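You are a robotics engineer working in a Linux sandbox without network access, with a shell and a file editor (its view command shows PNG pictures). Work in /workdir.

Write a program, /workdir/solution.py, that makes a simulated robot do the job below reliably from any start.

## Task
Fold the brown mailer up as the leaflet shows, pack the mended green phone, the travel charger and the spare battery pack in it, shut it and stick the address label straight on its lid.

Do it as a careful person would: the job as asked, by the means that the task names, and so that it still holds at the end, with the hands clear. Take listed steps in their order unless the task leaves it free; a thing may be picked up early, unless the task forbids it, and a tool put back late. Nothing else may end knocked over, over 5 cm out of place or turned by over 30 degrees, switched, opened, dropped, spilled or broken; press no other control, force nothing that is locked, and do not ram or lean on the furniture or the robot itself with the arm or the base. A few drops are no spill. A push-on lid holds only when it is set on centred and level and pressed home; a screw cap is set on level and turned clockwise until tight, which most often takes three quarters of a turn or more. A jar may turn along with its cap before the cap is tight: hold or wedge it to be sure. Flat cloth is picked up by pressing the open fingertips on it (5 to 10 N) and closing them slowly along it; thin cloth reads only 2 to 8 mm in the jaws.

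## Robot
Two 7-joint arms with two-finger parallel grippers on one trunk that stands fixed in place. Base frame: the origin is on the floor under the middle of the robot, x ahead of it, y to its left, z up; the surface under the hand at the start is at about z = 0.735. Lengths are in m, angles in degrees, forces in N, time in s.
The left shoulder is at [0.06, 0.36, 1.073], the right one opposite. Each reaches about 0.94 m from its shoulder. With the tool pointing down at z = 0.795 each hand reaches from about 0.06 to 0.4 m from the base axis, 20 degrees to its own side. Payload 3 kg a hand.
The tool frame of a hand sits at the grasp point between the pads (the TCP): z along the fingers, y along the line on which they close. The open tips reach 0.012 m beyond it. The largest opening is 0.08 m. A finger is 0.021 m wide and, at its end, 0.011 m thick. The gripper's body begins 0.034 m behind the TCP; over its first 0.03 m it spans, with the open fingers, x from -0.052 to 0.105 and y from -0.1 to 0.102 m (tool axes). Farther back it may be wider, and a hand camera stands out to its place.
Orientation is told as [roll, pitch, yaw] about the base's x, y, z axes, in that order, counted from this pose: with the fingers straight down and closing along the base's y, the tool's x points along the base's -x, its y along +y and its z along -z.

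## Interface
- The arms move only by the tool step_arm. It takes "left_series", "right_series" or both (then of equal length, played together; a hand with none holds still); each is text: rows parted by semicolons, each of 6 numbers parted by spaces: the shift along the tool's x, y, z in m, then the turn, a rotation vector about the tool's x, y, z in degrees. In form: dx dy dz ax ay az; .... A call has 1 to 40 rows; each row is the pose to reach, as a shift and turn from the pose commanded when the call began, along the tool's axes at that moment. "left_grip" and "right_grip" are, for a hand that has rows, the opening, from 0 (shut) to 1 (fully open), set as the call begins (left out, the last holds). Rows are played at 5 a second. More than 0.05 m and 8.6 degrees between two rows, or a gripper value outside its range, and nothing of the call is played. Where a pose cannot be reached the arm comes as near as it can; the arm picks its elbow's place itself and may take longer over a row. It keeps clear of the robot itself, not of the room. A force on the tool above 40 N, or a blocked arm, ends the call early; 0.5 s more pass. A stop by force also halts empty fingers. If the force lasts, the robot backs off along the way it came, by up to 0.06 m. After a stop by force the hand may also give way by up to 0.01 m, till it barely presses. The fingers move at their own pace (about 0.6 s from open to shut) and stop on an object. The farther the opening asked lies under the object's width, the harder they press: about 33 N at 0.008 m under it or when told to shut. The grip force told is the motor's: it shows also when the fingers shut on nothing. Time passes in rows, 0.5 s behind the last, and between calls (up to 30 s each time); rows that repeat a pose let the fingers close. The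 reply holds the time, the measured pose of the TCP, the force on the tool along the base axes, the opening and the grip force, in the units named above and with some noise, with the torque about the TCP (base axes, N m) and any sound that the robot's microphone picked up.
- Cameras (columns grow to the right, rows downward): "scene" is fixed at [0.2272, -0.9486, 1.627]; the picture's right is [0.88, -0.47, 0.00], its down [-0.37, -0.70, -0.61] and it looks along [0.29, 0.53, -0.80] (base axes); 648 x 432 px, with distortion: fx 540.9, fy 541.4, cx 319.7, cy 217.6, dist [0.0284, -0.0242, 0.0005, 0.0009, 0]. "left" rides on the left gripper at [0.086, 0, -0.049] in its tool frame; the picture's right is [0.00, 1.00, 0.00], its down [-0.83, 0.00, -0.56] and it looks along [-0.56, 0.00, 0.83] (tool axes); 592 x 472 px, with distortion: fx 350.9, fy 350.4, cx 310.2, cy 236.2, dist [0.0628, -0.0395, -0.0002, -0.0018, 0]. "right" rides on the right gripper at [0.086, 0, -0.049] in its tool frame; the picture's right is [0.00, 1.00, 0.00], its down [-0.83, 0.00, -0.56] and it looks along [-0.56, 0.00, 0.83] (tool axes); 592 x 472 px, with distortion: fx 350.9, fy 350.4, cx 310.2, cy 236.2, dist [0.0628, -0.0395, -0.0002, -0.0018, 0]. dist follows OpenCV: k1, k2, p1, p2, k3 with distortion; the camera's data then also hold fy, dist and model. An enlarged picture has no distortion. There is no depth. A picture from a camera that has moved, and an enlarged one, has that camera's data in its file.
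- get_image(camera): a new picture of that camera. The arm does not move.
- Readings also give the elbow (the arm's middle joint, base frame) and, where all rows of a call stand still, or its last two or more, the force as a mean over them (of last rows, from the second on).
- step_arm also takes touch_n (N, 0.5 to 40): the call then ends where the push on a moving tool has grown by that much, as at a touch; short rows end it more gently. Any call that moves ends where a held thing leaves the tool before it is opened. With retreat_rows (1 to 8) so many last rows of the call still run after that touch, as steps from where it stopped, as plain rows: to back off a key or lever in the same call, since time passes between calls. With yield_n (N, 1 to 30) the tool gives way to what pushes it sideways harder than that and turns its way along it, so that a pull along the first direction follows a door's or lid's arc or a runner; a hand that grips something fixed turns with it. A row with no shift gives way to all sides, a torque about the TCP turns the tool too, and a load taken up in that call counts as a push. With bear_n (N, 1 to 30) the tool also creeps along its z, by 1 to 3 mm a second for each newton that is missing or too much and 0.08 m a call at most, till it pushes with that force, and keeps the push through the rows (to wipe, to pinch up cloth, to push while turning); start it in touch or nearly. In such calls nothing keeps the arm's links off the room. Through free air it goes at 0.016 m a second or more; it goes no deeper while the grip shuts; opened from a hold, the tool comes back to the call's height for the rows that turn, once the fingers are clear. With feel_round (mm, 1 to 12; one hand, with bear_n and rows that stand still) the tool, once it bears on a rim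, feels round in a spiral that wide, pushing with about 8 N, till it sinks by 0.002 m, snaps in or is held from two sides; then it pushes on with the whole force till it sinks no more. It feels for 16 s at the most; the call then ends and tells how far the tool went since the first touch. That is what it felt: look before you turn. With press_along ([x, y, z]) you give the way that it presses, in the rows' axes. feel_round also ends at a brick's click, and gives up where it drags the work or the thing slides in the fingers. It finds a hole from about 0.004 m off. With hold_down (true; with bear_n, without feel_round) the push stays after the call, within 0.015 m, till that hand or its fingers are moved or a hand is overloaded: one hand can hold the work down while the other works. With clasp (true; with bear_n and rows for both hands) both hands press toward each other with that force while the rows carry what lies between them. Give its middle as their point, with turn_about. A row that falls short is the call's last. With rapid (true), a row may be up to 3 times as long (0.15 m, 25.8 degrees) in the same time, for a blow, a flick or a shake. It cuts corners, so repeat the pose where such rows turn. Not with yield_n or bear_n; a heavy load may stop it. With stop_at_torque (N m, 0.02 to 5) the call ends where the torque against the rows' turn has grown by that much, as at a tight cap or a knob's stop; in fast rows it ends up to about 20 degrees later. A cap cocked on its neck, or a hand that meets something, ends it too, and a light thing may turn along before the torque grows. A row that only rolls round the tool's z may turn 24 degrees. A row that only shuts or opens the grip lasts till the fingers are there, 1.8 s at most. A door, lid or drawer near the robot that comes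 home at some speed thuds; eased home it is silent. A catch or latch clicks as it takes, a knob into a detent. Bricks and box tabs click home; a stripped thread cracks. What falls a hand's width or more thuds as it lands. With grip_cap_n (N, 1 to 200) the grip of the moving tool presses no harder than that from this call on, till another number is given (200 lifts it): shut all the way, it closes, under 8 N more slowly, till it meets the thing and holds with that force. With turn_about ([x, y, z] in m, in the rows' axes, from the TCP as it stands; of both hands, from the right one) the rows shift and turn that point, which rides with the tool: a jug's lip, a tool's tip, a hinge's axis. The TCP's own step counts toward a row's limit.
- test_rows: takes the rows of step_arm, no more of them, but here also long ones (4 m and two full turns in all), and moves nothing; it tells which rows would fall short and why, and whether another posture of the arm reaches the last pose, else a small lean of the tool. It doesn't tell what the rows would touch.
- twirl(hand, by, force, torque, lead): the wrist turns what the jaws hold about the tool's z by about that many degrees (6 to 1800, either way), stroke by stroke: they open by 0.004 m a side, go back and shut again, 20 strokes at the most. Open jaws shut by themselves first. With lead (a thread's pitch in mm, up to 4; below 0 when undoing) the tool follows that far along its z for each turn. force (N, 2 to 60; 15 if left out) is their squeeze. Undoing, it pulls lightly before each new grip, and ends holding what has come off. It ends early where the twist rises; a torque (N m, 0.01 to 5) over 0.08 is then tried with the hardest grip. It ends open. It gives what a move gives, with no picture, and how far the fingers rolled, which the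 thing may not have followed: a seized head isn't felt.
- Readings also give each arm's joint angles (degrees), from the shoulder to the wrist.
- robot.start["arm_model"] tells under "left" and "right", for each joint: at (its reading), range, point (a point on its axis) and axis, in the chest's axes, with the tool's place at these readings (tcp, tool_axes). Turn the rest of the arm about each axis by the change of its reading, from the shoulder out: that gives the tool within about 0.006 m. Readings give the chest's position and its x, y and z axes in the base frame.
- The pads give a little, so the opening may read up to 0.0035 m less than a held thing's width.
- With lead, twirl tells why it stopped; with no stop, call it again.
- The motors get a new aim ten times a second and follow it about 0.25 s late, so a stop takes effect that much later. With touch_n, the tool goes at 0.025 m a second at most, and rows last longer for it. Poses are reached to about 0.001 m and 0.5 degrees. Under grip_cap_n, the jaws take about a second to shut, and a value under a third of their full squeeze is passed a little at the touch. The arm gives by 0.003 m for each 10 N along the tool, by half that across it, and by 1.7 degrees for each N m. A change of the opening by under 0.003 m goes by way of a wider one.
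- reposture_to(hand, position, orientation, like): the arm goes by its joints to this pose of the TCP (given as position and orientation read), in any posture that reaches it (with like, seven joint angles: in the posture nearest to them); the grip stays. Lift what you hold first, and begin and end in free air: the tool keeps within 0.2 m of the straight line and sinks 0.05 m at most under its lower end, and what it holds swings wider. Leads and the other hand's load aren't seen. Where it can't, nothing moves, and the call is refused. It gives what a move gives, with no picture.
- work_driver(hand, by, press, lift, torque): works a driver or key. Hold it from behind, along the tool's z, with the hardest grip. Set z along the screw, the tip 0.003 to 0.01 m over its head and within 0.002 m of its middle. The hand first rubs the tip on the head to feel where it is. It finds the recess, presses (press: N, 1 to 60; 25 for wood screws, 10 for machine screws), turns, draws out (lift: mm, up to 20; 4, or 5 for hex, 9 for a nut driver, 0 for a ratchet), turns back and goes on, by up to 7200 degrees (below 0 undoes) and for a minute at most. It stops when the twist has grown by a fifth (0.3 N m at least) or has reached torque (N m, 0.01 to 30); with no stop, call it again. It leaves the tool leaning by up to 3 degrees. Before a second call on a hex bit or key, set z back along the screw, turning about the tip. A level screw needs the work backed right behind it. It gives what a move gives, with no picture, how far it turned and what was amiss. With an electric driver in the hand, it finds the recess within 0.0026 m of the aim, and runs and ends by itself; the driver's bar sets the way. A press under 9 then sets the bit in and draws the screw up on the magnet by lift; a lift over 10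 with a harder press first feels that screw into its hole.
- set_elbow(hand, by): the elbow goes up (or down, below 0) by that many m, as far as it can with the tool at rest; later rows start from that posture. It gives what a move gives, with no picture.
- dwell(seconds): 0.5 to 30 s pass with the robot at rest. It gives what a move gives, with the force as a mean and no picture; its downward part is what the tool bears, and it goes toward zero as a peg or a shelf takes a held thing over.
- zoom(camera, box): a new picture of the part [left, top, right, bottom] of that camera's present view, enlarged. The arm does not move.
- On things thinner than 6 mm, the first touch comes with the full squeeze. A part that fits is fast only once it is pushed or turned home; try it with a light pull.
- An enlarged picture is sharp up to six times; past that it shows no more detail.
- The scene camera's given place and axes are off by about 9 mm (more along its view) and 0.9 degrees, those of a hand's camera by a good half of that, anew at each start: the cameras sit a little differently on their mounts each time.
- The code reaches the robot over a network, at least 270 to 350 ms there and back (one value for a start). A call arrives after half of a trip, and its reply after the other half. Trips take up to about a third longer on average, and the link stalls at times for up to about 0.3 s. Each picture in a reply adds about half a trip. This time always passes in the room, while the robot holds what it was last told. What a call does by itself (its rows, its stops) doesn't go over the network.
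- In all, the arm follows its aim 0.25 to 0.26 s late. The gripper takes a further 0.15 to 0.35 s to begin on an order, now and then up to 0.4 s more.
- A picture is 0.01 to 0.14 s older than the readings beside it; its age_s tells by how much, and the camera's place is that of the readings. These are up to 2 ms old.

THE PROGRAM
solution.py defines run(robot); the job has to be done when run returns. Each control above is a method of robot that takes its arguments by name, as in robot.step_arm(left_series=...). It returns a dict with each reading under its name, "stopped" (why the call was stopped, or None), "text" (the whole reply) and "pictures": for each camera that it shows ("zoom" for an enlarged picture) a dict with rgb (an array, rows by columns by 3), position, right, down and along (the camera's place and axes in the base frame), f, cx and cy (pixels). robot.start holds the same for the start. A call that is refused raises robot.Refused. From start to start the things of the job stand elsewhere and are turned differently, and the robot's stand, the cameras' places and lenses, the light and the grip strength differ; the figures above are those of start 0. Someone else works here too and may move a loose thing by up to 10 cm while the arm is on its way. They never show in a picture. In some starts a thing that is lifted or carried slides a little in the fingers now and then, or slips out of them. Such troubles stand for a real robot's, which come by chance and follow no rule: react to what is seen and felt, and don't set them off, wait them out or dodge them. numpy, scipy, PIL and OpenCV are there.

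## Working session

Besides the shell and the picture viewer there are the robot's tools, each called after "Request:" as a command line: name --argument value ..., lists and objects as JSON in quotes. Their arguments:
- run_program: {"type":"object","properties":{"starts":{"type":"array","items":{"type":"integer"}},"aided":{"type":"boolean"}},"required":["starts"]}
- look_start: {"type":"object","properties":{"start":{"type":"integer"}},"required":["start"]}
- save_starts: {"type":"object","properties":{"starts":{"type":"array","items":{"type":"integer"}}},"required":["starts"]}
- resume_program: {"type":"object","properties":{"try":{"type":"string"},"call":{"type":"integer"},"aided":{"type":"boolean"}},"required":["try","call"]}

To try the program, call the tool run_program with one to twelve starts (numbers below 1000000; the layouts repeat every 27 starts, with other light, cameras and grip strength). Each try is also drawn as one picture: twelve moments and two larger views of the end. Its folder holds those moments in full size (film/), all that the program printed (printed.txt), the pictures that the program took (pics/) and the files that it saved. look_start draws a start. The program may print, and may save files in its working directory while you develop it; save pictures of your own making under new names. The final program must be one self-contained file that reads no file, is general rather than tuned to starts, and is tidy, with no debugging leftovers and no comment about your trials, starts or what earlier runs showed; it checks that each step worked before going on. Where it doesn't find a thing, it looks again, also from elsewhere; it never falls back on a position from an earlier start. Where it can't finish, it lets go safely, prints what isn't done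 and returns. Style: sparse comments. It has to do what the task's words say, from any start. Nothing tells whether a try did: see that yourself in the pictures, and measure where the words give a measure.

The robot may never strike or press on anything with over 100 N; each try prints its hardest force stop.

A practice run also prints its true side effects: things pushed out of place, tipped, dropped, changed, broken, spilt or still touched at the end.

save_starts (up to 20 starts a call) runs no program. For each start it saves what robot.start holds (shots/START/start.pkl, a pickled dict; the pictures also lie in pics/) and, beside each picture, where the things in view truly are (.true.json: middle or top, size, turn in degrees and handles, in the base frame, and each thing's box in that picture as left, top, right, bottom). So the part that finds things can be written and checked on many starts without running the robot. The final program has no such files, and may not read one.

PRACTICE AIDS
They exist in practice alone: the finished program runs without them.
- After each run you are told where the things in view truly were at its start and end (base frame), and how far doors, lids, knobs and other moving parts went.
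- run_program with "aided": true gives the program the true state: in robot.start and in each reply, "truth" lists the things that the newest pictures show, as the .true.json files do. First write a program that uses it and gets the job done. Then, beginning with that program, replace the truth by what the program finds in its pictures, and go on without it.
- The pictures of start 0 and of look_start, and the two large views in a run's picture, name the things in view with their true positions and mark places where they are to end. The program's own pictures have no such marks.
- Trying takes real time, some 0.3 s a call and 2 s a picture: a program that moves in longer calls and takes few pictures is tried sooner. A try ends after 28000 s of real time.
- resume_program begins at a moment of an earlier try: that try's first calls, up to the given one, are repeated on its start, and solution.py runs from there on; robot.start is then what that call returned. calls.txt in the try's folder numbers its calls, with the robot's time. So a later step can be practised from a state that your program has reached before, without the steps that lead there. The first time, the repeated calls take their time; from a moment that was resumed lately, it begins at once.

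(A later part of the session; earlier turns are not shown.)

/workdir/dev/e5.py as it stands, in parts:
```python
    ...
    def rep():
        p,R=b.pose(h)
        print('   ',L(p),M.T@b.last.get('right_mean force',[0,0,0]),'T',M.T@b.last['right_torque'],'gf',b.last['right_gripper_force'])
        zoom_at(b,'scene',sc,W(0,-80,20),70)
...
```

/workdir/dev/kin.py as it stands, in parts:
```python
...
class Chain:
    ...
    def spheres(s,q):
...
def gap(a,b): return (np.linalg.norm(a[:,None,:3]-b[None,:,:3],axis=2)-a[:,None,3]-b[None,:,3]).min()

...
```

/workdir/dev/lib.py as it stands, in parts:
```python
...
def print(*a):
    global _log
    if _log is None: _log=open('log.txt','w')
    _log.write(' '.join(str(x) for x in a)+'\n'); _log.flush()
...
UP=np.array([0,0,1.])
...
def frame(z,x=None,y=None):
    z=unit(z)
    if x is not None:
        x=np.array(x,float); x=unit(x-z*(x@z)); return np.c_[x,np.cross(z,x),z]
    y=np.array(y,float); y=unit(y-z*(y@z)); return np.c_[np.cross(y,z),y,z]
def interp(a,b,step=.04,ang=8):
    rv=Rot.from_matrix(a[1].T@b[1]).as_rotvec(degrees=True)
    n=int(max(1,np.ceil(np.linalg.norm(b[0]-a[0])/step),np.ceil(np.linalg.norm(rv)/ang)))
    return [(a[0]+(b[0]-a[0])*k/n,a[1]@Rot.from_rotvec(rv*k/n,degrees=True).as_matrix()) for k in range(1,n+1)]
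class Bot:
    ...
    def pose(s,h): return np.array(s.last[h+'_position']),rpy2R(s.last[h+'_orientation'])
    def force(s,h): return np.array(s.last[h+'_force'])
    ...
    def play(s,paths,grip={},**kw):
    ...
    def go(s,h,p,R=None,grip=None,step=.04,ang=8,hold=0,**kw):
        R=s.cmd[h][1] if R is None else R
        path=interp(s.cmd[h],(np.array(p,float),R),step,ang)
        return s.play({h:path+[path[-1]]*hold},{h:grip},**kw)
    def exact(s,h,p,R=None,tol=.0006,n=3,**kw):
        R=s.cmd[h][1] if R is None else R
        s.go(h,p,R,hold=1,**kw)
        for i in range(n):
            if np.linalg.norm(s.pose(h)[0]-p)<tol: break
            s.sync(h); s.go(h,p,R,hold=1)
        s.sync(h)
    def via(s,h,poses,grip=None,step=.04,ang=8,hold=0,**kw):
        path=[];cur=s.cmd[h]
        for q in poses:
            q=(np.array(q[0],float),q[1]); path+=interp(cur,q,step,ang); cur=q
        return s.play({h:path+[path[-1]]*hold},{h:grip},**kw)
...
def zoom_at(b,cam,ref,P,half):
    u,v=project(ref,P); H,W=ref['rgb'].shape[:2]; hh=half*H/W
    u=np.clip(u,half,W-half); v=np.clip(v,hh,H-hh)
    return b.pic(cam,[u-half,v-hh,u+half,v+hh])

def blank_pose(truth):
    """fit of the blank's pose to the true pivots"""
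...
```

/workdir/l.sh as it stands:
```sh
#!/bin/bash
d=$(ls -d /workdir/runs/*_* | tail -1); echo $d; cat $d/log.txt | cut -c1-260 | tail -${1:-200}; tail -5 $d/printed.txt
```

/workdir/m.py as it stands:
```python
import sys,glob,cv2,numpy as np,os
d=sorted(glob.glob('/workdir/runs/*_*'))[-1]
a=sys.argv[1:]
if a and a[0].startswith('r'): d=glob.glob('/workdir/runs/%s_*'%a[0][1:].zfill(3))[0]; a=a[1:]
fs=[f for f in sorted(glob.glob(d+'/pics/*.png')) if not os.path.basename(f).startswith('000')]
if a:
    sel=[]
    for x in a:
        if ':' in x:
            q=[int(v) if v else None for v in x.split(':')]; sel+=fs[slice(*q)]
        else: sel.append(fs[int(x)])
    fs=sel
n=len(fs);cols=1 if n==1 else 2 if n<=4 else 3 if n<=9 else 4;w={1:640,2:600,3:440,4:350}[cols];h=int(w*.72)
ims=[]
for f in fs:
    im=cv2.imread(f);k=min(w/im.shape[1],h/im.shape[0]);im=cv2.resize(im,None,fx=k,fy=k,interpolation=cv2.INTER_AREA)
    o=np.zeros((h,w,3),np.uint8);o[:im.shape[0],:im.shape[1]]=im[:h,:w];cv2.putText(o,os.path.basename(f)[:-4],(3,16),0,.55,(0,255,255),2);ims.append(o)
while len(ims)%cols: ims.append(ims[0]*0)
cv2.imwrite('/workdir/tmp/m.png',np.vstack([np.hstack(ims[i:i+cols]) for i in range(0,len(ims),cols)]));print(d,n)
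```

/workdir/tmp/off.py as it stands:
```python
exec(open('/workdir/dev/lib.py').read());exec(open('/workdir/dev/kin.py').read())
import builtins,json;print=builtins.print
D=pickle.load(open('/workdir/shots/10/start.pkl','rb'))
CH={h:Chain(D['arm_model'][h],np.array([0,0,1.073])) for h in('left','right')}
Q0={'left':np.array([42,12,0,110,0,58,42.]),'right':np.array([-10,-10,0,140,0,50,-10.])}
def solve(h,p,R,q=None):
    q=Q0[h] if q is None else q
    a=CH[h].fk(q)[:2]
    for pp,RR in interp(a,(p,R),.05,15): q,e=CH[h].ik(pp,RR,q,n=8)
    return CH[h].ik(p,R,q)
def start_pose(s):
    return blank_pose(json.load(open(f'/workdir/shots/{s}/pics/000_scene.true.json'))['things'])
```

```bash
cd /workdir && ./l.sh; python3 m.py
```

```text
/workdir/runs/014_start15
#2 t=2.6 right [ 0.4432 -0.4337  0.8532] err [-0.7 -0.  -0.1] 0.0 F [-0.5 -0.6  0.3] w 0.0799 
#3 t=4.2 right [ 0.4435 -0.4335  0.7603] err [-1.3 -0.2 -1. ] 0.2 F [ 1.   0.2 -0.1] w 0.0799 
#4 t=5.5 right [ 0.4457 -0.4333  0.7614] err [0.9 0.  0.1] 0.2 F [-0.1 -0.3  0.2] w 0.0799 
#5 t=6.8 right [ 0.4458 -0.4334  0.7614] err [ 1.  -0.1  0.1] 0.3 F [-0.9  0.5  0.1] w 0.0799 
#6 t=8.4 right [ 0.4441 -0.4341  0.7525] err [-0.7 -0.8  5.2] 0.4 F [ 0.9 -0.1 -1.1] w 0.0799 stopped in row 3 (right hand): touch
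time: 8.4
left_position: [0.4756, -0.0951, 1.0494]
left_orientation: [0.0, 0.0, 0.0]
left_force: [-0.2, -0.2, 0.7]
left_torque: [0.06, 0.0, -0.01]
left_gripper_width: 0.0798
left_gripper_force: 0.1
left_joint angles: [43.1, 12.8, 4.8, 105.1, -1.2, 62.2, 48.4]
left_elbow: [0.1661, 0.253, 1.3621]
right_position: [0.4441, -0.4341, 0.7525]
right_orientation: [3.8, 0.0, -69.0]
right_force: [0.9, -0.1, -1.1]
right_torque: [0.0, -0.04, 0.02]
right_gripper_width: 0.0799
right_gripper_force: 0.1
right_joint angles: [-16.9, 22.2, 5.5, 155.8, 3.6, -1.0, 53.6]
right_elbow: [0.2501, -0.4087, 1.3331]
right joints allow a turn about the tool's z of: [110.0, -320.0]
chest position: [-0.0001, 0.0001, 1.073]
chest axes: [[1.0, 0.0, 0.0001], [0.0, 1.0, -0.0001], [-0.0001, 0.0001, 1.0]]
stopped in row 3 (right hand): the force on the tool changed by as much as was asked; the commanded pose now lies on the row's line, as far along as the tool got
#7 t=10.1 right [ 0.4488 -0.4322  0.7525] err [0.  0.1 0. ] 0.0 F [0.  0.  0.3] w 0.0799 
    [ 30.4076 -71.5307  14.    ] [0. 0. 0.] T [-0.0393  0.0368  0.06  ] gf 0.0
  pic #8 scene BW=-0 FW=-0 LFE=0 LOW=0 LWT=-0 RBE=0 RFE=0 RIW=-0 ROW=0 RWT=-0 [([0.506, -0.377, 0.739], -68.0, 0)]
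#9 t=13.0 right [ 0.4492 -0.4315  0.7506] err [-0.8 -0.2  0.2] 0.1 F [-4.  -1.  12.5] w 0.0798 
#10 t=19.1 right [ 0.4488 -0.4316  0.7505] err [-1.2 -0.3 -0.1] 0.1 F [-5.3 -2.  12. ] w 0.0787 
    [ 29.8487 -71.3125  12.    ] [-0.4819 -5.7162 12.21  ] T [-0.0616  0.0348  0.01  ] gf 7.0
  pic #11 scene BW=-0 FW=0 LFE=0 LOW=0 LWT=-0 RBE=0 RFE=0 RIW=-0 ROW=0 RWT=-0 [([0.506, -0.377, 0.738], -68.0, 0)]
#12 t=21.0 right [ 0.4494 -0.4314  0.7516] err [-3.  -1.  -4.5] 5.4 F [-1.2 -1.6  1.8] w 0.0769 stops so far: 1, the hardest at 40 N | stopped in row 3 (right hand): the force on the tool passed its limit at 40 N (the readings are from after the stop); the com
    [ 29.8806 -70.6808  13.1   ] [0. 0. 0.] T [ 0.0725 -0.0068  0.    ] gf 0.1
  pic #13 scene BW=0 FW=1 LFE=0 LOW=0 LWT=-0 RBE=0 RFE=0 RIW=-0 ROW=0 RWT=-0 [([0.508, -0.376, 0.738], -68.0, 0)]
#14 t=23.7 right [ 0.4535 -0.43    0.7603] err [-2.1 -0.9  2.4] 0.7 F [-14.4  -1.8  20.9] w 0.0766 stops so far: 1, the hardest at 40 N
    [ 30.0676 -66.3524  21.8   ] [ -2.945  -11.9149  20.56  ] T [0.5955 0.0681 0.14  ] gf 0.1
  pic #15 scene BW=-0 FW=1 LFE=0 LOW=0 LWT=-0 RBE=0 RFE=0 RIW=-0 ROW=0 RWT=-0 [([0.508, -0.376, 0.738], -68.0, 0)]
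#16 t=26.3 right [ 0.4586 -0.4282  0.7665] err [-1.4 -0.8  0.6] 0.4 F [-10.6  -3.8  17.7] w 0.0767 stops so far: 1, the hardest at 40 N
    [ 30.2457 -60.947   28.    ] [ -1.6948 -10.1701  18.51  ] T [0.4992 0.0413 0.05  ] gf 0.0
  pic #17 scene BW=-0 FW=1 LFE=0 LOW=0 LWT=-0 RBE=0 RFE=0 RIW=-0 ROW=0 RWT=-0 [([0.509, -0.376, 0.738], -68.0, 0)]
#18 t=28.9 right [ 0.4619 -0.4268  0.7708] err [-1.6 -0.8  1.1] 0.3 F [-9.1 -1.3 16. ] w 0.0765 stops so far: 1, the hardest at 40 N
    [ 30.1417 -57.3638  32.3   ] [ -1.9748 -10.4472  17.64  ] T [0.3356 0.0622 0.05  ] gf 0.1
  pic #19 scene BW=0 FW=1 LFE=0 LOW=0 LWT=-0 RBE=0 RFE=0 RIW=-0 ROW=0 RWT=-0 [([0.51, -0.375, 0.738], -68.0, 0)]
#20 t=31.6 right [ 0.4658 -0.4255  0.7744] err [-1.6 -1.   0.9] 0.4 F [-11.   -3.6  17.5] w 0.0762 stops so far: 1, the hardest at 40 N
    [ 30.3492 -53.2581  35.9   ] [ -0.3938 -11.4295  17.57  ] T [0.2113 0.0463 0.05  ] gf 0.0
  pic #21 scene BW=0 FW=1 LFE=0 LOW=0 LWT=-0 RBE=0 RFE=0 RIW=-0 ROW=0 RWT=-0 [([0.51, -0.375, 0.738], -68.0, 0)]
#22 t=34.1 right [ 0.4679 -0.4249  0.7758] err [ 0.5 -0.4 -2.6] 0.3 F [-4.2 -1.2  8.7] w 0.0792 stops so far: 1, the hardest at 40 N
    [ 30.554  -51.0837  37.3   ] [-0.5331 -4.4724  8.73  ] T [0.1797 0.0479 0.03  ] gf 0.1
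  pic #23 scene BW=0 FW=1 LFE=0 LOW=0 LWT=-0 RBE=0 RFE=0 RIW=-0 ROW=0 RWT=0 [([0.512, -0.375, 0.738], -68.0, 0)]
#24 t=36.4 right [ 0.4687 -0.4252  0.8736] err [ 1.3 -0.7 -4.8] 0.4 F [1.  0.7 0.3] w 0.0799 stops so far: 1, the hardest at 40 N
    [ 31.1244 -50.4476 135.1   ] [0. 0. 0.] T [-0.0186  0.0073 -0.03  ] gf 0.1
  pic #25 scene BW=0 FW=1 LFE=0 LOW=0 LWT=-0 RBE=0 RFE=0 RIW=-0 ROW=0 RWT=0 [([0.512, -0.375, 0.739], -68.0, 0)]
    [ 31.1244 -50.4476 135.1   ] [0. 0. 0.] T [-0.0186  0.0073 -0.03  ] gf 0.1
  pic #27 scene BW=0 FW=1 LFE=0 LOW=0 LWT=-0 RBE=0 RFE=0 RIW=-0 ROW=0 RWT=0 [([0.512, -0.375, 0.739], -68.0, 0)]
/workdir/runs/014_start15 10
```

```bash
cd /workdir && python3 - <<'E'
s=open('dev/e5.py').read()
a=s.index("    w=80"); 
s=s[:a]+'''    w=76
    p,R=pose(-4,w,Lp+4,100,'out'); b.go(h,p,R,grip=w/80)
    b.exact(h,*pose(-4,w,Lp+2,8,'out'),n=2)
    b.go(h,*pose(-4,w,Lp+2,-6,'out'),touch_n=2,step=.005)
    b.go(h,b.cmd[h][0]-U*.004,step=.002,hold=2)
    rep()
    d=w+11-Lp+2
    F=lambda:M.T@b.last['right_mean force']
    b.go(h,*pose(-1.8,w,-d,1.5),hold=2,ang=1)
    for i in range(5):
        b.go(h,b.cmd[h][0]-UP*.001,hold=2)
        if F()[2]>12: break
    b.play({h:[b.cmd[h]]*8},{h:0},grip_cap_n=9)
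    w1=b.last['right_gripper_width']*1000
    rep()
    def arc(th):
        a=np.radians(th); x=Lp*np.cos(a)+d; z=Lp*np.sin(a)-2.5
        return pose(np.degrees(np.arctan2(z,x)),np.hypot(x,z)-(Lp+d)+w1,-d,1.5)
    off=b.cmd[h][0]-arc(0)[0]
    for t in range(3,55,3):
        f=F(); off=off+UP*(f[2]-14)/6000+U*(-f[1]-2)/15000
        b.play({h:[(arc(x)[0]+off,arc(x)[1]) for x in (t-1.5,t,t,t)]})
        print('      t',t,'off',M.T@off*1000,'F',F(),'T',M.T@b.last['right_torque'],b.last['right_gripper_force'])
        if t%9==0: rep()
        if b.last['right_gripper_width']<.055 or b.last['stopped']: break
    b.play({h:[(b.cmd[h][0]+UP*.004,b.cmd[h][1])]*5},{h:1},grip_cap_n=200); rep()
    b.go(h,b.cmd[h][0]+UP*.1); rep()
    robot.dwell(seconds=10); rep()
'''
open('dev/e5.py','w').write(s)
E
cat dev/lib.py dev/e5.py > solution.py
```

```text
(no output)
```

Request:
run_program --starts '[15]' --aided true

```text
start 15: the program ran to its end; ended at 55 s after 28 calls; force stops 1, the hardest at 40 N; side effects: none; picture: runs/015_start15/film.png
truly, at the start (base frame, m): brown mailer middle [0.504, -0.378, 0.738], turned -69.0 degrees; mended green phone middle [0.439, -0.641, 0.743], turned -89.0 degrees; brown mailer inside top [0.508, -0.376, 0.74], turned -69.0 degrees; travel charger middle [0.737, -0.673, 0.745], turned -80.0 degrees; spare battery pack middle [0.579, -0.725, 0.743], turned 26.0 degrees; address label middle [0.529, -0.034, 0.81], turned -87.0 degrees; label feeder middle [0.572, -0.032, 0.772], turned -87.0 degrees; brown mailer left inner wall middle [0.435, -0.2, 0.738], turned to -0.0 degrees (shut 90.0, open 0.0); brown mailer front wall middle [0.428, -0.407, 0.738], turned to 0.0 degrees (shut 90.0, open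 0.0); brown mailer left wall top middle [0.447, -0.231, 0.738], turned to -0.0 degrees (shut 90.0, open 0.0); brown mailer left front ear middle [0.388, -0.302, 0.738], turned to -0.0 degrees (shut 90.0, open 0.0); brown mailer left back ear middle [0.538, -0.243, 0.738], turned to 0.0 degrees (shut 90.0, open 0.0); brown mailer right front ear middle [0.471, -0.512, 0.738], turned to -0.0 degrees (shut 90.0, open 0.0); brown mailer left outer wall middle [0.459, -0.262, 0.738], turned to -0.0 degrees (shut 90.0, open 0.0); brown mailer left lid wing middle [0.618, -0.221, 0.738], turned to 0.0 degrees (shut 90.0, open 0.0); thumb nut middle [0.44, 0.105, 0.744], turned 90.0 degrees
truly, at the end (base frame, m): brown mailer middle [0.506, -0.377, 0.738], turned -68.0 degrees; mended green phone middle [0.439, -0.641, 0.743], turned -89.0 degrees; brown mailer inside top [0.51, -0.375, 0.74], turned -68.0 degrees; travel charger middle [0.737, -0.673, 0.745], turned -80.0 degrees; spare battery pack middle [0.579, -0.725, 0.743], turned 26.0 degrees; address label middle [0.529, -0.034, 0.81], turned -87.0 degrees; brown mailer front wall middle [0.43, -0.407, 0.739], turned to 0.4 degrees (shut 90.0, open 0.0); brown mailer right front ear middle [0.473, -0.511, 0.739], turned to 0.0 degrees (shut 90.0, open 0.0); brown mailer right outer wall middle [0.552, -0.492, 0.739], turned to 0.4 degrees (shut 90.0, open 0.0); brown mailer left front ear middle [0.39, -0.302, 0.739], turned to 0.2 degrees (shut 90.0, open 0.0); brown mailer right wall top middle [0.564, -0.524, 0.739], turned to -0.0 degrees (shut 90.0, open 0.0); brown mailer back wall middle [0.582, -0.347, 0.739], turned to 0.0 degrees (shut 90.0, open 0.0); brown mailer left outer wall middle [0.46, -0.262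, 0.739], turned to 0.1 degrees (shut 90.0, open 0.0); brown mailer right back ear middle [0.622, -0.452, 0.739], turned to 0.0 degrees (shut 90.0, open 0.0); brown mailer right inner wall middle [0.576, -0.554, 0.739], turned to -0.0 degrees (shut 90.0, open 0.0); brown mailer left wall top middle [0.448, -0.23, 0.739], turned to -0.0 degrees (shut 90.0, open 0.0)
truly, parts that move: brown mailer left inner wall turns from 90 (shut) to 0 (open) degrees: -0 at the start, -0 to -0 on the way, -0 at the end; brown mailer front wall turns from 90 (shut) to 0 (open) degrees: 0 at the start, 0 to 11.2 on the way, 0.4 at the end; brown mailer left wall top turns from 90 (shut) to 0 (open) degrees: -0 at the start, -0 to -0 on the way, -0 at the end; brown mailer left front ear turns from 90 (shut) to 0 (open) degrees: -0 at the start, -0 to 0.2 on the way, 0.2 at the end; brown mailer left back ear turns from 90 (shut) to 0 (open) degrees: 0 at the start, 0 to 0 on the way, 0 at the end; brown mailer right front ear turns from 90 (shut) to 0 (open) degrees: -0 at the start, -0 to -0 on the way, 0 at the end; brown mailer left outer wall turns from 90 (shut) to 0 (open) degrees: -0 at the start, -0 to 0.1 on the way, 0.1 at the end; brown mailer left lid wing turns from 90 (shut) to 0 (open) degrees: 0 at the start, 0 to 0 on the way, 0 at the end
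```

```bash
cd /workdir; ./l.sh; python3 m.py
```

```text
/workdir/runs/015_start15
#2 t=2.5 right [ 0.441  -0.4344  0.8531] err [-1.  0. -0.] 0.4 F [-0.7 -0.7  0.1] w 0.0759 
#3 t=4.2 right [ 0.4431 -0.434   0.7602] err [-0.8 -0.3 -0.9] 0.3 F [ 0.4 -0.4  0.1] w 0.0759 
#4 t=5.5 right [ 0.444  -0.4333  0.7608] err [ 0.1  0.4 -0.3] 0.5 F [-0.9  0.3 -0.6] w 0.0759 
#5 t=7.1 right [ 0.4447 -0.4334  0.7523] err [0.8 0.3 5.2] 0.1 F [-0.1 -0.6  1.4] w 0.0759 stopped in row 3 (right hand): touch
#6 t=9.0 right [ 0.4475 -0.4328  0.7525] err [-0.9 -0.9  0.2] 0.1 F [-0.1 -0.1  0.7] w 0.0759 
    [ 30.4937 -72.9599  14.    ] [-0.0674  0.2947  0.08  ] T [-0.0202 -0.0243  0.    ] gf 0.1
  pic #7 scene BW=0 FW=-0 LFE=0 LOW=0 LWT=-0 RBE=0 RFE=0 RIW=-0 ROW=0 RWT=-0 [([0.506, -0.377, 0.739], -68.0, 0)]
#8 t=11.4 right [ 0.4475 -0.4329  0.7507] err [-0.7 -0.9  0.2] 0.2 F [ 0.3 -0.4  0.4] w 0.0759 
#9 t=12.9 right [ 0.4476 -0.4329  0.7505] err [-0.6 -0.9  1. ] 0.2 F [-0.2  0.2  2.8] w 0.0758 
#10 t=14.3 right [ 0.4476 -0.4329  0.7505] err [-0.6 -0.9  2. ] 0.2 F [-1.   0.3  5.1] w 0.0758 
#11 t=15.8 right [ 0.4476 -0.4329  0.7505] err [-0.6 -0.9  3. ] 0.2 F [-2.4 -0.3  8.4] w 0.0758 
#12 t=17.3 right [ 0.4476 -0.4329  0.7504] err [-0.6 -0.9  3.9] 0.1 F [-2.2 -1.2 11.8] w 0.0758 
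#13 t=18.8 right [ 0.4476 -0.4329  0.7504] err [-0.6 -0.9  4.9] 0.1 F [-4.1 -2.7 13.3] w 0.0758 
#14 t=26.0 right [ 0.4475 -0.4329  0.7504] err [-0.7 -0.9  4.9] 0.2 F [-4.6  0.  14.6] w 0.0722 
    [ 30.5869 -72.9962  11.9   ] [-1.3203 -4.2616 14.18  ] T [-0.0413  0.0591 -0.02  ] gf 6.4
  pic #15 scene BW=-0 FW=0 LFE=0 LOW=0 LWT=-0 RBE=0 RFE=0 RIW=-0 ROW=0 RWT=-0 [([0.508, -0.376, 0.738], -68.0, 0)]
#16 t=28.7 right [ 0.4481 -0.4325  0.7514] err [-0.4 -0.6  4.2] 0.8 F [-5.4 -2.8 10.8] w 0.0717 
      t 3 off [ 0.     -2.0676 -5.1873] F [ 0.9633 -6.0013 11.16  ] T [ 0.3831 -0.0637 -0.02  ] 7.0
#17 t=30.4 right [ 0.4483 -0.4326  0.7529] err [-0.4 -0.8  4.6] 0.9 F [-4.4 -2.7 11.3] w 0.0713 
      t 6 off [ 0.     -2.3344 -5.6606] F [ 0.8135 -4.9552 10.01  ] T [0.3911 0.0942 0.02  ] 6.1
#18 t=32.1 right [ 0.4491 -0.4323  0.7543] err [-0.  -0.7  5. ] 0.9 F [-4.1 -2.2  9.9] w 0.0712 
      t 9 off [ 0.     -2.5314 -6.3256] F [ 0.6948 -5.8643 11.45  ] T [0.5199 0.0117 0.05  ] 5.5
    [ 30.6099 -71.2876  15.8   ] [ 0.6948 -5.8643 11.45  ] T [0.5199 0.0117 0.05  ] gf 5.5
  pic #19 scene BW=0 FW=7 LFE=0 LOW=0 LWT=-0 RBE=0 RFE=0 RIW=-0 ROW=0 RWT=-0 [([0.508, -0.376, 0.738], -68.0, 0)]
#20 t=34.8 right [ 0.4497 -0.4321  0.7557] err [ 0.1 -0.6  5.2] 0.9 F [-4.5  0.7 11.9] w 0.0711 
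      t 12 off [ 0.     -2.789  -6.7506] F [-1.7113 -3.9158 12.23  ] T [0.5862 0.0717 0.11  ] 8.4
#21 t=36.5 right [ 0.4501 -0.4318  0.7568] err [-0.1 -0.6  5. ] 1.2 F [-1.7 -1.8 11.3] w 0.0709 
      t 15 off [ 0.     -2.9167 -7.0456] F [-0.8838 -3.8309 11.9   ] T [ 0.6094 -0.034   0.04  ] 7.8
#22 t=39.3 right [ 0.4544 -0.4303  0.7575] err [3.5 0.6 4.5] 1.0 F [3.7 1.4 9.1] w 0.0545 
      t 18 off [ 0.     -3.0388 -7.3956] F [-0.0952  0.0586 10.99  ] T [ 0.3154  0.0379 -0.07  ] 1.1
    [ 30.6744 -65.6232  19.    ] [-0.0952  0.0586 10.99  ] T [ 0.3154  0.0379 -0.07  ] gf 1.1
  pic #23 scene BW=-0 FW=0 LFE=0 LOW=0 LWT=0 RBE=0 RFE=0 RIW=-0 ROW=0 RWT=-0 [([0.505, -0.377, 0.738], -69.0, 0)]
#24 t=41.2 right [ 0.4499 -0.4313  0.7605] err [-1.  -0.4  3.5] 0.7 F [-0.7  0.7  0.8] w 0.0649 stops so far: 1, the hardest at 40 N | stopped in row 3 (right hand): the force on the tool passed its limit at 40 N (the readings are from after the stop); the com
    [ 29.9693 -70.1787  22.    ] [ -2.289  -10.3997  19.81  ] T [ 0.0057 -0.013   0.    ] gf 0.0
  pic #25 scene BW=0 FW=0 LFE=0 LOW=0 LWT=-0 RBE=0 RFE=0 RIW=-0 ROW=0 RWT=-0 [([0.506, -0.377, 0.738], -68.0, 0)]
#26 t=43.3 right [ 0.4515 -0.4314  0.8592] err [ 1.6 -0.1 -1.3] 0.6 F [-0.4 -0.5 -0.6] w 0.0511 stops so far: 1, the hardest at 40 N
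    [ 30.6443 -68.7246 120.7   ] [0. 0. 0.] T [ 0.0166  0.015  -0.06  ] gf 0.0
  pic #27 scene BW=0 FW=0 LFE=0 LOW=0 LWT=-0 RBE=0 RFE=0 RIW=-0 ROW=0 RWT=-0 [([0.506, -0.377, 0.738], -68.0, 0)]
    [ 30.6443 -68.7246 120.7   ] [0. 0. 0.] T [ 0.0166  0.015  -0.06  ] gf 0.0
  pic #29 scene BW=0 FW=0 LFE=0 LOW=0 LWT=-0 RBE=0 RFE=0 RIW=-0 ROW=0 RWT=-0 [([0.506, -0.377, 0.738], -68.0, 0)]
/workdir/runs/015_start15 7
```

```bash
cd /workdir && python3 - <<'E'
exec(open('tmp/off.py').read())
print(CH['left'].lim.T, CH['right'].lim.T)
c,M=start_pose(15)
W=lambda x,y,z:c+M@np.array([x,y,z])/1000
for t in (0,15,25):
  RL=M@frame([np.tan(np.radians(t)),0,-1],x=[-1,0,0])
  ql,e=solve('left',W(-50,0,13),RL); print(ql,e)
  for y,z in((-123,12),(-90,60),(-40,60)):
    RR=M@frame([0,0,-1],x=[1,0,0])
    qr,e=solve('right',W(65,y,z),RR); print('  ',qr,e,gap(CH['left'].spheres(ql),CH['right'].spheres(qr)))
E
```

```text
[[-164.  -99. -164.    6. -164.  -33. -209.]
 [ 164.   99.  164.  174.  164.  179.  119.]] [[-164.  -99. -164.    6. -164.  -33. -209.]
 [ 164.   99.  164.  174.  164.  179.  119.]]
[ 57.8937  86.282    1.8088  23.3657  -1.9264  70.0099 -10.004 ] 0.015820851063311835
   [ -18.8656   21.015    -0.0968  156.9776    1.0385    1.9957 -131.3147] 0.00010230510547577218 0.050286442207788135
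   [ -12.2937   12.695    -3.1058  155.0668    3.2052   12.2706 -129.7733] 4.811548632035674e-06 0.04142655911537788
   [ -12.6585   16.496     0.4038  147.7283   -0.4208   15.7716 -123.1849] 1.1065490017499831e-05 0.022048032269581137
[ 49.8929  70.1547  12.9561  59.715  -13.6614  36.7251  -5.8883] 4.855453089646173e-06
   [ -18.8656   21.015    -0.0968  156.9776    1.0385    1.9957 -131.3147] 0.00010230510547577218 0.05381372312909194
   [ -12.2937   12.695    -3.1058  155.0668    3.2052   12.2706 -129.7733] 4.811548632035674e-06 0.05080250942742929
   [ -12.6585   16.496     0.4038  147.7283   -0.4208   15.7716 -123.1849] 1.1065490017499831e-05 0.02725918978933499
[ 47.3706  67.4414  14.0555  70.0756 -15.6807  19.6901  -4.873 ] 0.00016619970782635567
   [ -18.8656   21.015    -0.0968  156.9776    1.0385    1.9957 -131.3147] 0.00010230510547577218 0.06324812529363993
   [ -12.2937   12.695    -3.1058  155.0668    3.2052   12.2706 -129.7733] 4.811548632035674e-06 0.06436586001319891
   [ -12.6585   16.496     0.4038  147.7283   -0.4208   15.7716 -123.1849] 1.1065490017499831e-05 0.03682108745428203
```

```bash
cd /workdir && cat > dev/e6.py <<'E'
def run(robot):
    b=Bot(robot)
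    c,M=blank_pose(robot.start['truth'])
    CH={h:Chain(robot.start['arm_model'][h],np.array([0,0,1.073])) for h in('left','right')}
    W=lambda x,y,z:c+M@np.array([x,y,z])/1000
    L=lambda p:M.T@(p-c)*1000
    sc=robot.start['pictures']['scene']
    RL=M@frame([np.tan(np.radians(35)),0,-1],x=[1,0,0])
    tip=RL@[-.0105,0,.012]
    b.go('left',W(-185,0,150)-tip,RL,grip=.85)
    b.go('left',W(-185,0,10)-tip,RL,hold=1)
    b.go('left',W(-185,0,-8)-tip,RL,touch_n=2,step=.005)
    b.go('left',b.cmd['left'][0]-UP*.006,hold=3,step=.002)
    h='right'
    U=M@[0,-1,0]; H=W(-62,-51.3,0); Lp=60.4
    RR=M@frame([0,0,-1],x=[1,0,0])
    P=lambda u,z:H+(u*U+z*UP)/1000+RR@[0,0,-.012]+U*.0116
    F=lambda:M.T@b.last['right_mean force']
    def rep():
        q={k:np.array(b.last[k+'_joint angles']) for k in CH}
        print('   ',L(b.pose(h)[0]),M.T@b.last.get('right_mean force',[0,0,0]),'left',M.T@b.force('left'),'gap %.3f'%gap(*[CH[k].spheres(q[k]) for k in CH]),q['left'],q['right'])
        zoom_at(b,'scene',sc,W(-40,-80,20),70)
    b.go(h,P(Lp+5,100),RR,grip=0)
    b.go(h,P(Lp+5,8),hold=1)
    b.go(h,P(Lp+5,-8),touch_n=2,step=.005)
    b.go(h,b.cmd[h][0]-U*.012,touch_n=4,step=.004)
    b.go(h,b.cmd[h][0]-U*.001,hold=2)
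    rep()
    arc=lambda a:P(Lp*np.cos(np.radians(a)),Lp*np.sin(np.radians(a)))
    off=b.cmd[h][0]-arc(0)
    for t in range(5,61,5):
        f=F(); want=np.interp(t,[20,60],[9,3]); off=off+U*np.clip((-f[1]-want)/9000,-.001,.001)
        b.play({h:[(arc(x)+off,RR) for x in (t-2.5,t,t,t)]})
        print('      t',t,'off',M.T@off*1000,'F',F())
        if t%10==0: rep()
        if np.linalg.norm(F())<.8 or b.last['stopped']: return
    def at(a,r=42,tilt=0):
        a=np.radians(a)
        y=-51.3-r*np.cos(a)-1.5*np.sin(a); z=r*np.sin(a)-1.5*np.cos(a)
        R=M@frame([0,np.tan(np.radians(tilt)),-1],x=[1,0,0])
        return W(-62,y,z)-R@[0,.0116*np.sign(R[:,1]@-U),.012],R
    b.via(h,[at(60,50,10),at(60,45,15)],step=.004,hold=4); rep()
    prev=60
    for a,back in((60,20),(90,50),(115,70)):
        b.via(h,[at(x,45,15) for x in np.arange(prev,a+1,5)],hold=8); rep()
        b.via(h,[at(x,45,15) for x in np.arange(a,back-1,-5)],hold=3); rep()
        prev=back
    b.go(h,b.cmd[h][0]+M@[0,-.02,.08])
    robot.dwell(seconds=20); rep()
E
cat dev/lib.py dev/kin.py dev/e6.py > solution.py
```

```text
(no output)
```

Request:
run_program --starts '[15]' --aided true

```text
start 15: the program ran to its end; ended at 23 s after 11 calls; force stops 0; side effects: pk box left inner is still touched; picture: runs/016_start15/film.png
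truly, at the start (base frame, m): brown mailer middle [0.504, -0.378, 0.738], turned -69.0 degrees; mended green phone middle [0.439, -0.641, 0.743], turned -89.0 degrees; brown mailer inside top [0.508, -0.376, 0.74], turned -69.0 degrees; travel charger middle [0.737, -0.673, 0.745], turned -80.0 degrees; spare battery pack middle [0.579, -0.725, 0.743], turned 26.0 degrees; address label middle [0.529, -0.034, 0.81], turned -87.0 degrees; label feeder middle [0.572, -0.032, 0.772], turned -87.0 degrees; brown mailer left inner wall middle [0.435, -0.2, 0.738], turned to -0.0 degrees (shut 90.0, open 0.0); brown mailer front wall middle [0.428, -0.407, 0.738], turned to 0.0 degrees (shut 90.0, open 0.0); brown mailer left wall top middle [0.447, -0.231, 0.738], turned to -0.0 degrees (shut 90.0, open 0.0); brown mailer left front ear middle [0.388, -0.302, 0.738], turned to -0.0 degrees (shut 90.0, open 0.0); brown mailer left back ear middle [0.538, -0.243, 0.738], turned to 0.0 degrees (shut 90.0, open 0.0); brown mailer right front ear middle [0.471, -0.512, 0.738], turned to -0.0 degrees (shut 90.0, open 0.0); brown mailer left outer wall middle [0.459, -0.262, 0.738], turned to -0.0 degrees (shut 90.0, open 0.0); brown mailer left lid wing middle [0.618, -0.221, 0.738], turned to 0.0 degrees (shut 90.0, open 0.0); thumb nut middle [0.44, 0.105, 0.744], turned 90.0 degrees
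truly, at the end (base frame, m): brown mailer middle [0.505, -0.378, 0.739], turned -69.0 degrees; mended green phone middle [0.439, -0.641, 0.743], turned -89.0 degrees; brown mailer inside top [0.508, -0.376, 0.74], turned -69.0 degrees; travel charger middle [0.737, -0.673, 0.745], turned -80.0 degrees; spare battery pack middle [0.579, -0.725, 0.743], turned 26.0 degrees; address label middle [0.529, -0.034, 0.81], turned -87.0 degrees; brown mailer left inner wall middle [0.435, -0.2, 0.738], turned to 0.2 degrees (shut 90.0, open 0.0); brown mailer left wall top middle [0.447, -0.231, 0.738], turned to -0.2 degrees (shut 90.0, open 0.0); brown mailer left outer wall middle [0.459, -0.262, 0.738], turned to -0.0 degrees (shut 90.0, open 0.0); brown mailer left front ear middle [0.388, -0.302, 0.739], turned to -0.0 degrees (shut 90.0, open 0.0); brown mailer front wall middle [0.428, -0.407, 0.739], turned to 0.0 degrees (shut 90.0, open 0.0); brown mailer left back ear middle [0.538, -0.244, 0.739], turned to -0.0 degrees (shut 90.0, open 0.0); brown mailer left lid wing middle [0.618, -0.221, 0.739], turned to -0.0 degrees (shut 90.0, open 0.0); brown mailer right front ear middle [0.471, -0.512, 0.739], turned to 0.0 degrees (shut 90.0, open 0.0); brown mailer back wall middle [0.581, -0.348, 0.739], turned to -0.0 degrees (shut 90.0, open 0.0); label feeder middle [0.572, -0.032, 0.772], turned -87.0 degrees
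truly, parts that move: brown mailer left inner wall turns from 90 (shut) to 0 (open) degrees: -0 at the start, -0 to 0.2 on the way, 0.2 at the end; brown mailer front wall turns from 90 (shut) to 0 (open) degrees: 0 at the start, 0 to 0 on the way, 0 at the end; brown mailer left wall top turns from 90 (shut) to 0 (open) degrees: -0 at the start, -0.2 to -0 on the way, -0.2 at the end; brown mailer left front ear turns from 90 (shut) to 0 (open) degrees: -0 at the start, -0 to -0 on the way, -0 at the end; brown mailer left back ear turns from 90 (shut) to 0 (open) degrees: 0 at the start, 0 to 0 on the way, -0 at the end; brown mailer right front ear turns from 90 (shut) to 0 (open) degrees: -0 at the start, -0 to -0 on the way, 0 at the end; brown mailer left outer wall turns from 90 (shut) to 0 (open) degrees: -0 at the start, -0 to -0 on the way, -0 at the end; brown mailer left lid wing turns from 90 (shut) to 0 (open) degrees: 0 at the start, 0 to 0 on the way, -0 at the end
```

```bash
cd /workdir; ./l.sh; python3 m.py
```

```text
/workdir/runs/016_start15
#2 t=3.9 left [ 0.4382 -0.2065  0.9051] err [0.5 0.6 0.7] 0.3 F [ 0.  -0.1  0.2] w 0.068 
#3 t=5.9 left [ 0.4365 -0.2063  0.7632] err [-1.2  0.8 -1.2] 0.1 F [ 0.5  0.8 -0.9] w 0.068 
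#4 t=7.5 left [ 0.4373 -0.2073  0.7559] err [-0.4 -0.2  9.5] 0.1 F [-0.5 -0.9 -0.1] w 0.068 stopped in row 4 (left hand): touch
#5 t=9.8 left [ 0.4374 -0.2073  0.7555] err [0.1 0.  5.6] 0.1 F [-4.6  4.  12.8] w 0.068 
#6 t=13.5 right [ 0.362  -0.3674  0.8506] err [-0.3 -0.6  0.1] 0.2 F [0.9 0.7 0.3] w 0.0001 
#7 t=14.8 right [ 0.3617 -0.3683  0.8171] err [-0.6 -1.5 58.6] 0.2 F [0.3 0.  0.3] w 0.0001 right hand out of reach, approached as far as the arm can: row 2 (row 2: the arm would meet the other arm; short by 0.028 m and 0.0 degrees)
#8 t=17.6 right [ 0.3623 -0.3675  0.8089] err [-0.  -0.7 66.4] 0.2 F [-0.4  0.2  0. ] w 0.0001 right hand out of reach, approached as far as the arm can: row 3 (row 3: the arm would meet the robot's body; short by 0.004 m and 0.0 degrees)
#9 t=19.3 right [ 0.3731 -0.3625  0.8092] err [-0.4 -0.1 66.7] 0.0 F [-0.4  0.9  1.1] w 0.0001 
#10 t=20.8 right [ 0.3739 -0.3619  0.8092] err [-0.5  0.1 66.7] 0.2 F [-0.7 -0.3 -0.7] w 0.0001 
    [ -62.3187 -115.7341   70.7   ] [-0.0298 -0.2138 -0.22  ] left [-4.7559 -2.0078 11.9   ] gap 0.045 [ 29.9  58.6  39.6 100.5  67.3 -20.   82.3] [ 116.5   -4.7 -124.5  169.3  -25.8    8.9  -93.8]
  pic #11 scene BW=-0 FW=0 LBE=-0 LFE=-0 LIW=0 LLW=-0 LOW=-0 LWT=-0 RFE=0 [([0.505, -0.378, 0.739], -69.0, 0)]
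#12 t=23.0 right [ 0.375  -0.3611  0.8143] err [-0.5  0.5 66.5] 0.2 F [ 0.5 -0.2 -0.5] w 0.0001 
      t 5 off [ 0.      8.9762 -8.    ] F [-0.2381  0.05    0.03  ]
/workdir/runs/016_start15 1
```

```bash
cd /workdir && cat > dev/e6.py <<'E'
def run(robot):
    b=Bot(robot)
    c,M=blank_pose(robot.start['truth'])
    CH={h:Chain(robot.start['arm_model'][h],np.array([0,0,1.073])) for h in('left','right')}
    W=lambda x,y,z:c+M@np.array([x,y,z])/1000
    L=lambda p:M.T@(p-c)*1000
    sc=robot.start['pictures']['scene']
    RL=M@frame([np.tan(np.radians(25)),0,-1],x=[1,0,0])
    tip=RL@[-.0105,0,.012]
    b.go('left',W(-65,0,150)-tip,RL,grip=.85)
    b.go('left',W(-65,0,10)-tip,RL,hold=1)
    b.go('left',W(-65,0,-8)-tip,RL,touch_n=2,step=.005)
    b.go('left',b.cmd['left'][0]-UP*.006,hold=3,step=.002)
    h='right'
    U=M@[1,0,0]; H=W(93.2,0,0); Lp=129.5
    RR=M@frame([0,0,-1],y=[-1,0,0])
    P=lambda u,z:H+(u*U+z*UP)/1000+RR@[0,0,-.012]+U*.0116
    F=lambda:M.T@b.last['right_mean force']
    def rep():
        q={k:np.array(b.last[k+'_joint angles']) for k in CH}
        print('   ',L(b.pose(h)[0]),M.T@b.last.get('right_mean force',[0,0,0]),'left',M.T@b.force('left'),'gap %.3f'%gap(*[CH[k].spheres(q[k]) for k in CH]),q['left'],q['right'])
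        zoom_at(b,'scene',sc,W(130,0,40),80)
    b.go(h,P(Lp+5,100),RR,grip=0)
    b.go(h,P(Lp+5,8),hold=1)
    b.go(h,P(Lp+5,-8),touch_n=2,step=.005)
    b.go(h,b.cmd[h][0]-U*.012,touch_n=2,step=.002)
    b.go(h,b.cmd[h][0]-U*.0005,hold=2)
    rep()
    def arc(a):
        r=Lp-np.interp(a,[4,12,30,80],[0,1.5,5,12]); return P(r*np.cos(np.radians(a)),r*np.sin(np.radians(a)))
    off=b.cmd[h][0]-arc(0); t0=0
    for t in (4,8,12,20,30,40,50,60):
        b.play({h:[(arc(x)+off,RR) for x in list(np.arange(t0+2,t+.1,2))+[t]*3]}); t0=t
        print('      t',t,'F',F())
        if t in(12,30,50,60): rep()
    for t in (50,40,30,20):
        b.play({h:[(arc(x)+off,RR) for x in list(np.arange(t0-2,t-.1,-2))+[t]*3]}); t0=t
        rep()
    b.go(h,b.cmd[h][0]+U*.04); rep()
    robot.dwell(seconds=20); rep()
E
cat dev/lib.py dev/kin.py dev/e6.py > solution.py
```

```text
(no output)
```

Request:
run_program --starts '[15]' --aided true

```text
start 15: the program ran to its end; ended at 75 s after 34 calls; force stops 0; side effects: none; picture: runs/017_start15/film.png
truly, at the start (base frame, m): brown mailer middle [0.504, -0.378, 0.738], turned -69.0 degrees; mended green phone middle [0.439, -0.641, 0.743], turned -89.0 degrees; brown mailer inside top [0.508, -0.376, 0.74], turned -69.0 degrees; travel charger middle [0.737, -0.673, 0.745], turned -80.0 degrees; spare battery pack middle [0.579, -0.725, 0.743], turned 26.0 degrees; address label middle [0.529, -0.034, 0.81], turned -87.0 degrees; label feeder middle [0.572, -0.032, 0.772], turned -87.0 degrees; brown mailer left inner wall middle [0.435, -0.2, 0.738], turned to -0.0 degrees (shut 90.0, open 0.0); brown mailer front wall middle [0.428, -0.407, 0.738], turned to 0.0 degrees (shut 90.0, open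 0.0); brown mailer left wall top middle [0.447, -0.231, 0.738], turned to -0.0 degrees (shut 90.0, open 0.0); brown mailer left front ear middle [0.388, -0.302, 0.738], turned to -0.0 degrees (shut 90.0, open 0.0); brown mailer left back ear middle [0.538, -0.243, 0.738], turned to 0.0 degrees (shut 90.0, open 0.0); brown mailer right front ear middle [0.471, -0.512, 0.738], turned to -0.0 degrees (shut 90.0, open 0.0); brown mailer left outer wall middle [0.459, -0.262, 0.738], turned to -0.0 degrees (shut 90.0, open 0.0); brown mailer left lid wing middle [0.618, -0.221, 0.738], turned to 0.0 degrees (shut 90.0, open 0.0); thumb nut middle [0.44, 0.105, 0.744], turned 90.0 degrees
truly, at the end (base frame, m): brown mailer middle [0.503, -0.372, 0.738], turned -69.0 degrees; mended green phone middle [0.439, -0.641, 0.743], turned -89.0 degrees; brown mailer inside top [0.507, -0.37, 0.74], turned -69.0 degrees; travel charger middle [0.737, -0.673, 0.745], turned -80.0 degrees; spare battery pack middle [0.579, -0.725, 0.743], turned 26.0 degrees; address label middle [0.529, -0.034, 0.81], turned -87.0 degrees; brown mailer left outer wall middle [0.459, -0.256, 0.739], turned to 0.0 degrees (shut 90.0, open 0.0); brown mailer left back ear middle [0.538, -0.238, 0.739], turned to 0.0 degrees (shut 90.0, open 0.0); brown mailer left wall top middle [0.447, -0.224, 0.739], turned to -0.0 degrees (shut 90.0, open 0.0); brown mailer right inner wall middle [0.572, -0.55, 0.739], turned to -0.0 degrees (shut 90.0, open 0.0); brown mailer left inner wall middle [0.435, -0.194, 0.739], turned to -0.0 degrees (shut 90.0, open 0.0); brown mailer left front ear middle [0.388, -0.296, 0.739], turned to 0.0 degrees (shut 90.0, open 0.0); brown mailer back wall middle [0.58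, -0.342, 0.738], turned to 0.0 degrees (shut 90.0, open 0.0); brown mailer right wall top middle [0.56, -0.519, 0.739], turned to -0.0 degrees (shut 90.0, open 0.0); brown mailer front wall middle [0.427, -0.401, 0.738], turned to 0.0 degrees (shut 90.0, open 0.0); brown mailer left lid wing middle [0.617, -0.216, 0.739], turned to 0.0 degrees (shut 90.0, open 0.0)
truly, parts that move: brown mailer left inner wall turns from 90 (shut) to 0 (open) degrees: -0 at the start, -0 to -0 on the way, -0 at the end; brown mailer front wall turns from 90 (shut) to 0 (open) degrees: 0 at the start, 0 to 0 on the way, 0 at the end; brown mailer left wall top turns from 90 (shut) to 0 (open) degrees: -0 at the start, -0 to -0 on the way, -0 at the end; brown mailer left front ear turns from 90 (shut) to 0 (open) degrees: -0 at the start, -0 to -0 on the way, 0 at the end; brown mailer left back ear turns from 90 (shut) to 0 (open) degrees: 0 at the start, 0 to 0 on the way, 0 at the end; brown mailer right front ear turns from 90 (shut) to 0 (open) degrees: -0 at the start, -0 to -0 on the way, -0 at the end; brown mailer left outer wall turns from 90 (shut) to 0 (open) degrees: -0 at the start, -0 to -0 on the way, 0 at the end; brown mailer left lid wing turns from 90 (shut) to 0 (open) degrees: 0 at the start, 0 to 0 on the way, 0 at the end
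```

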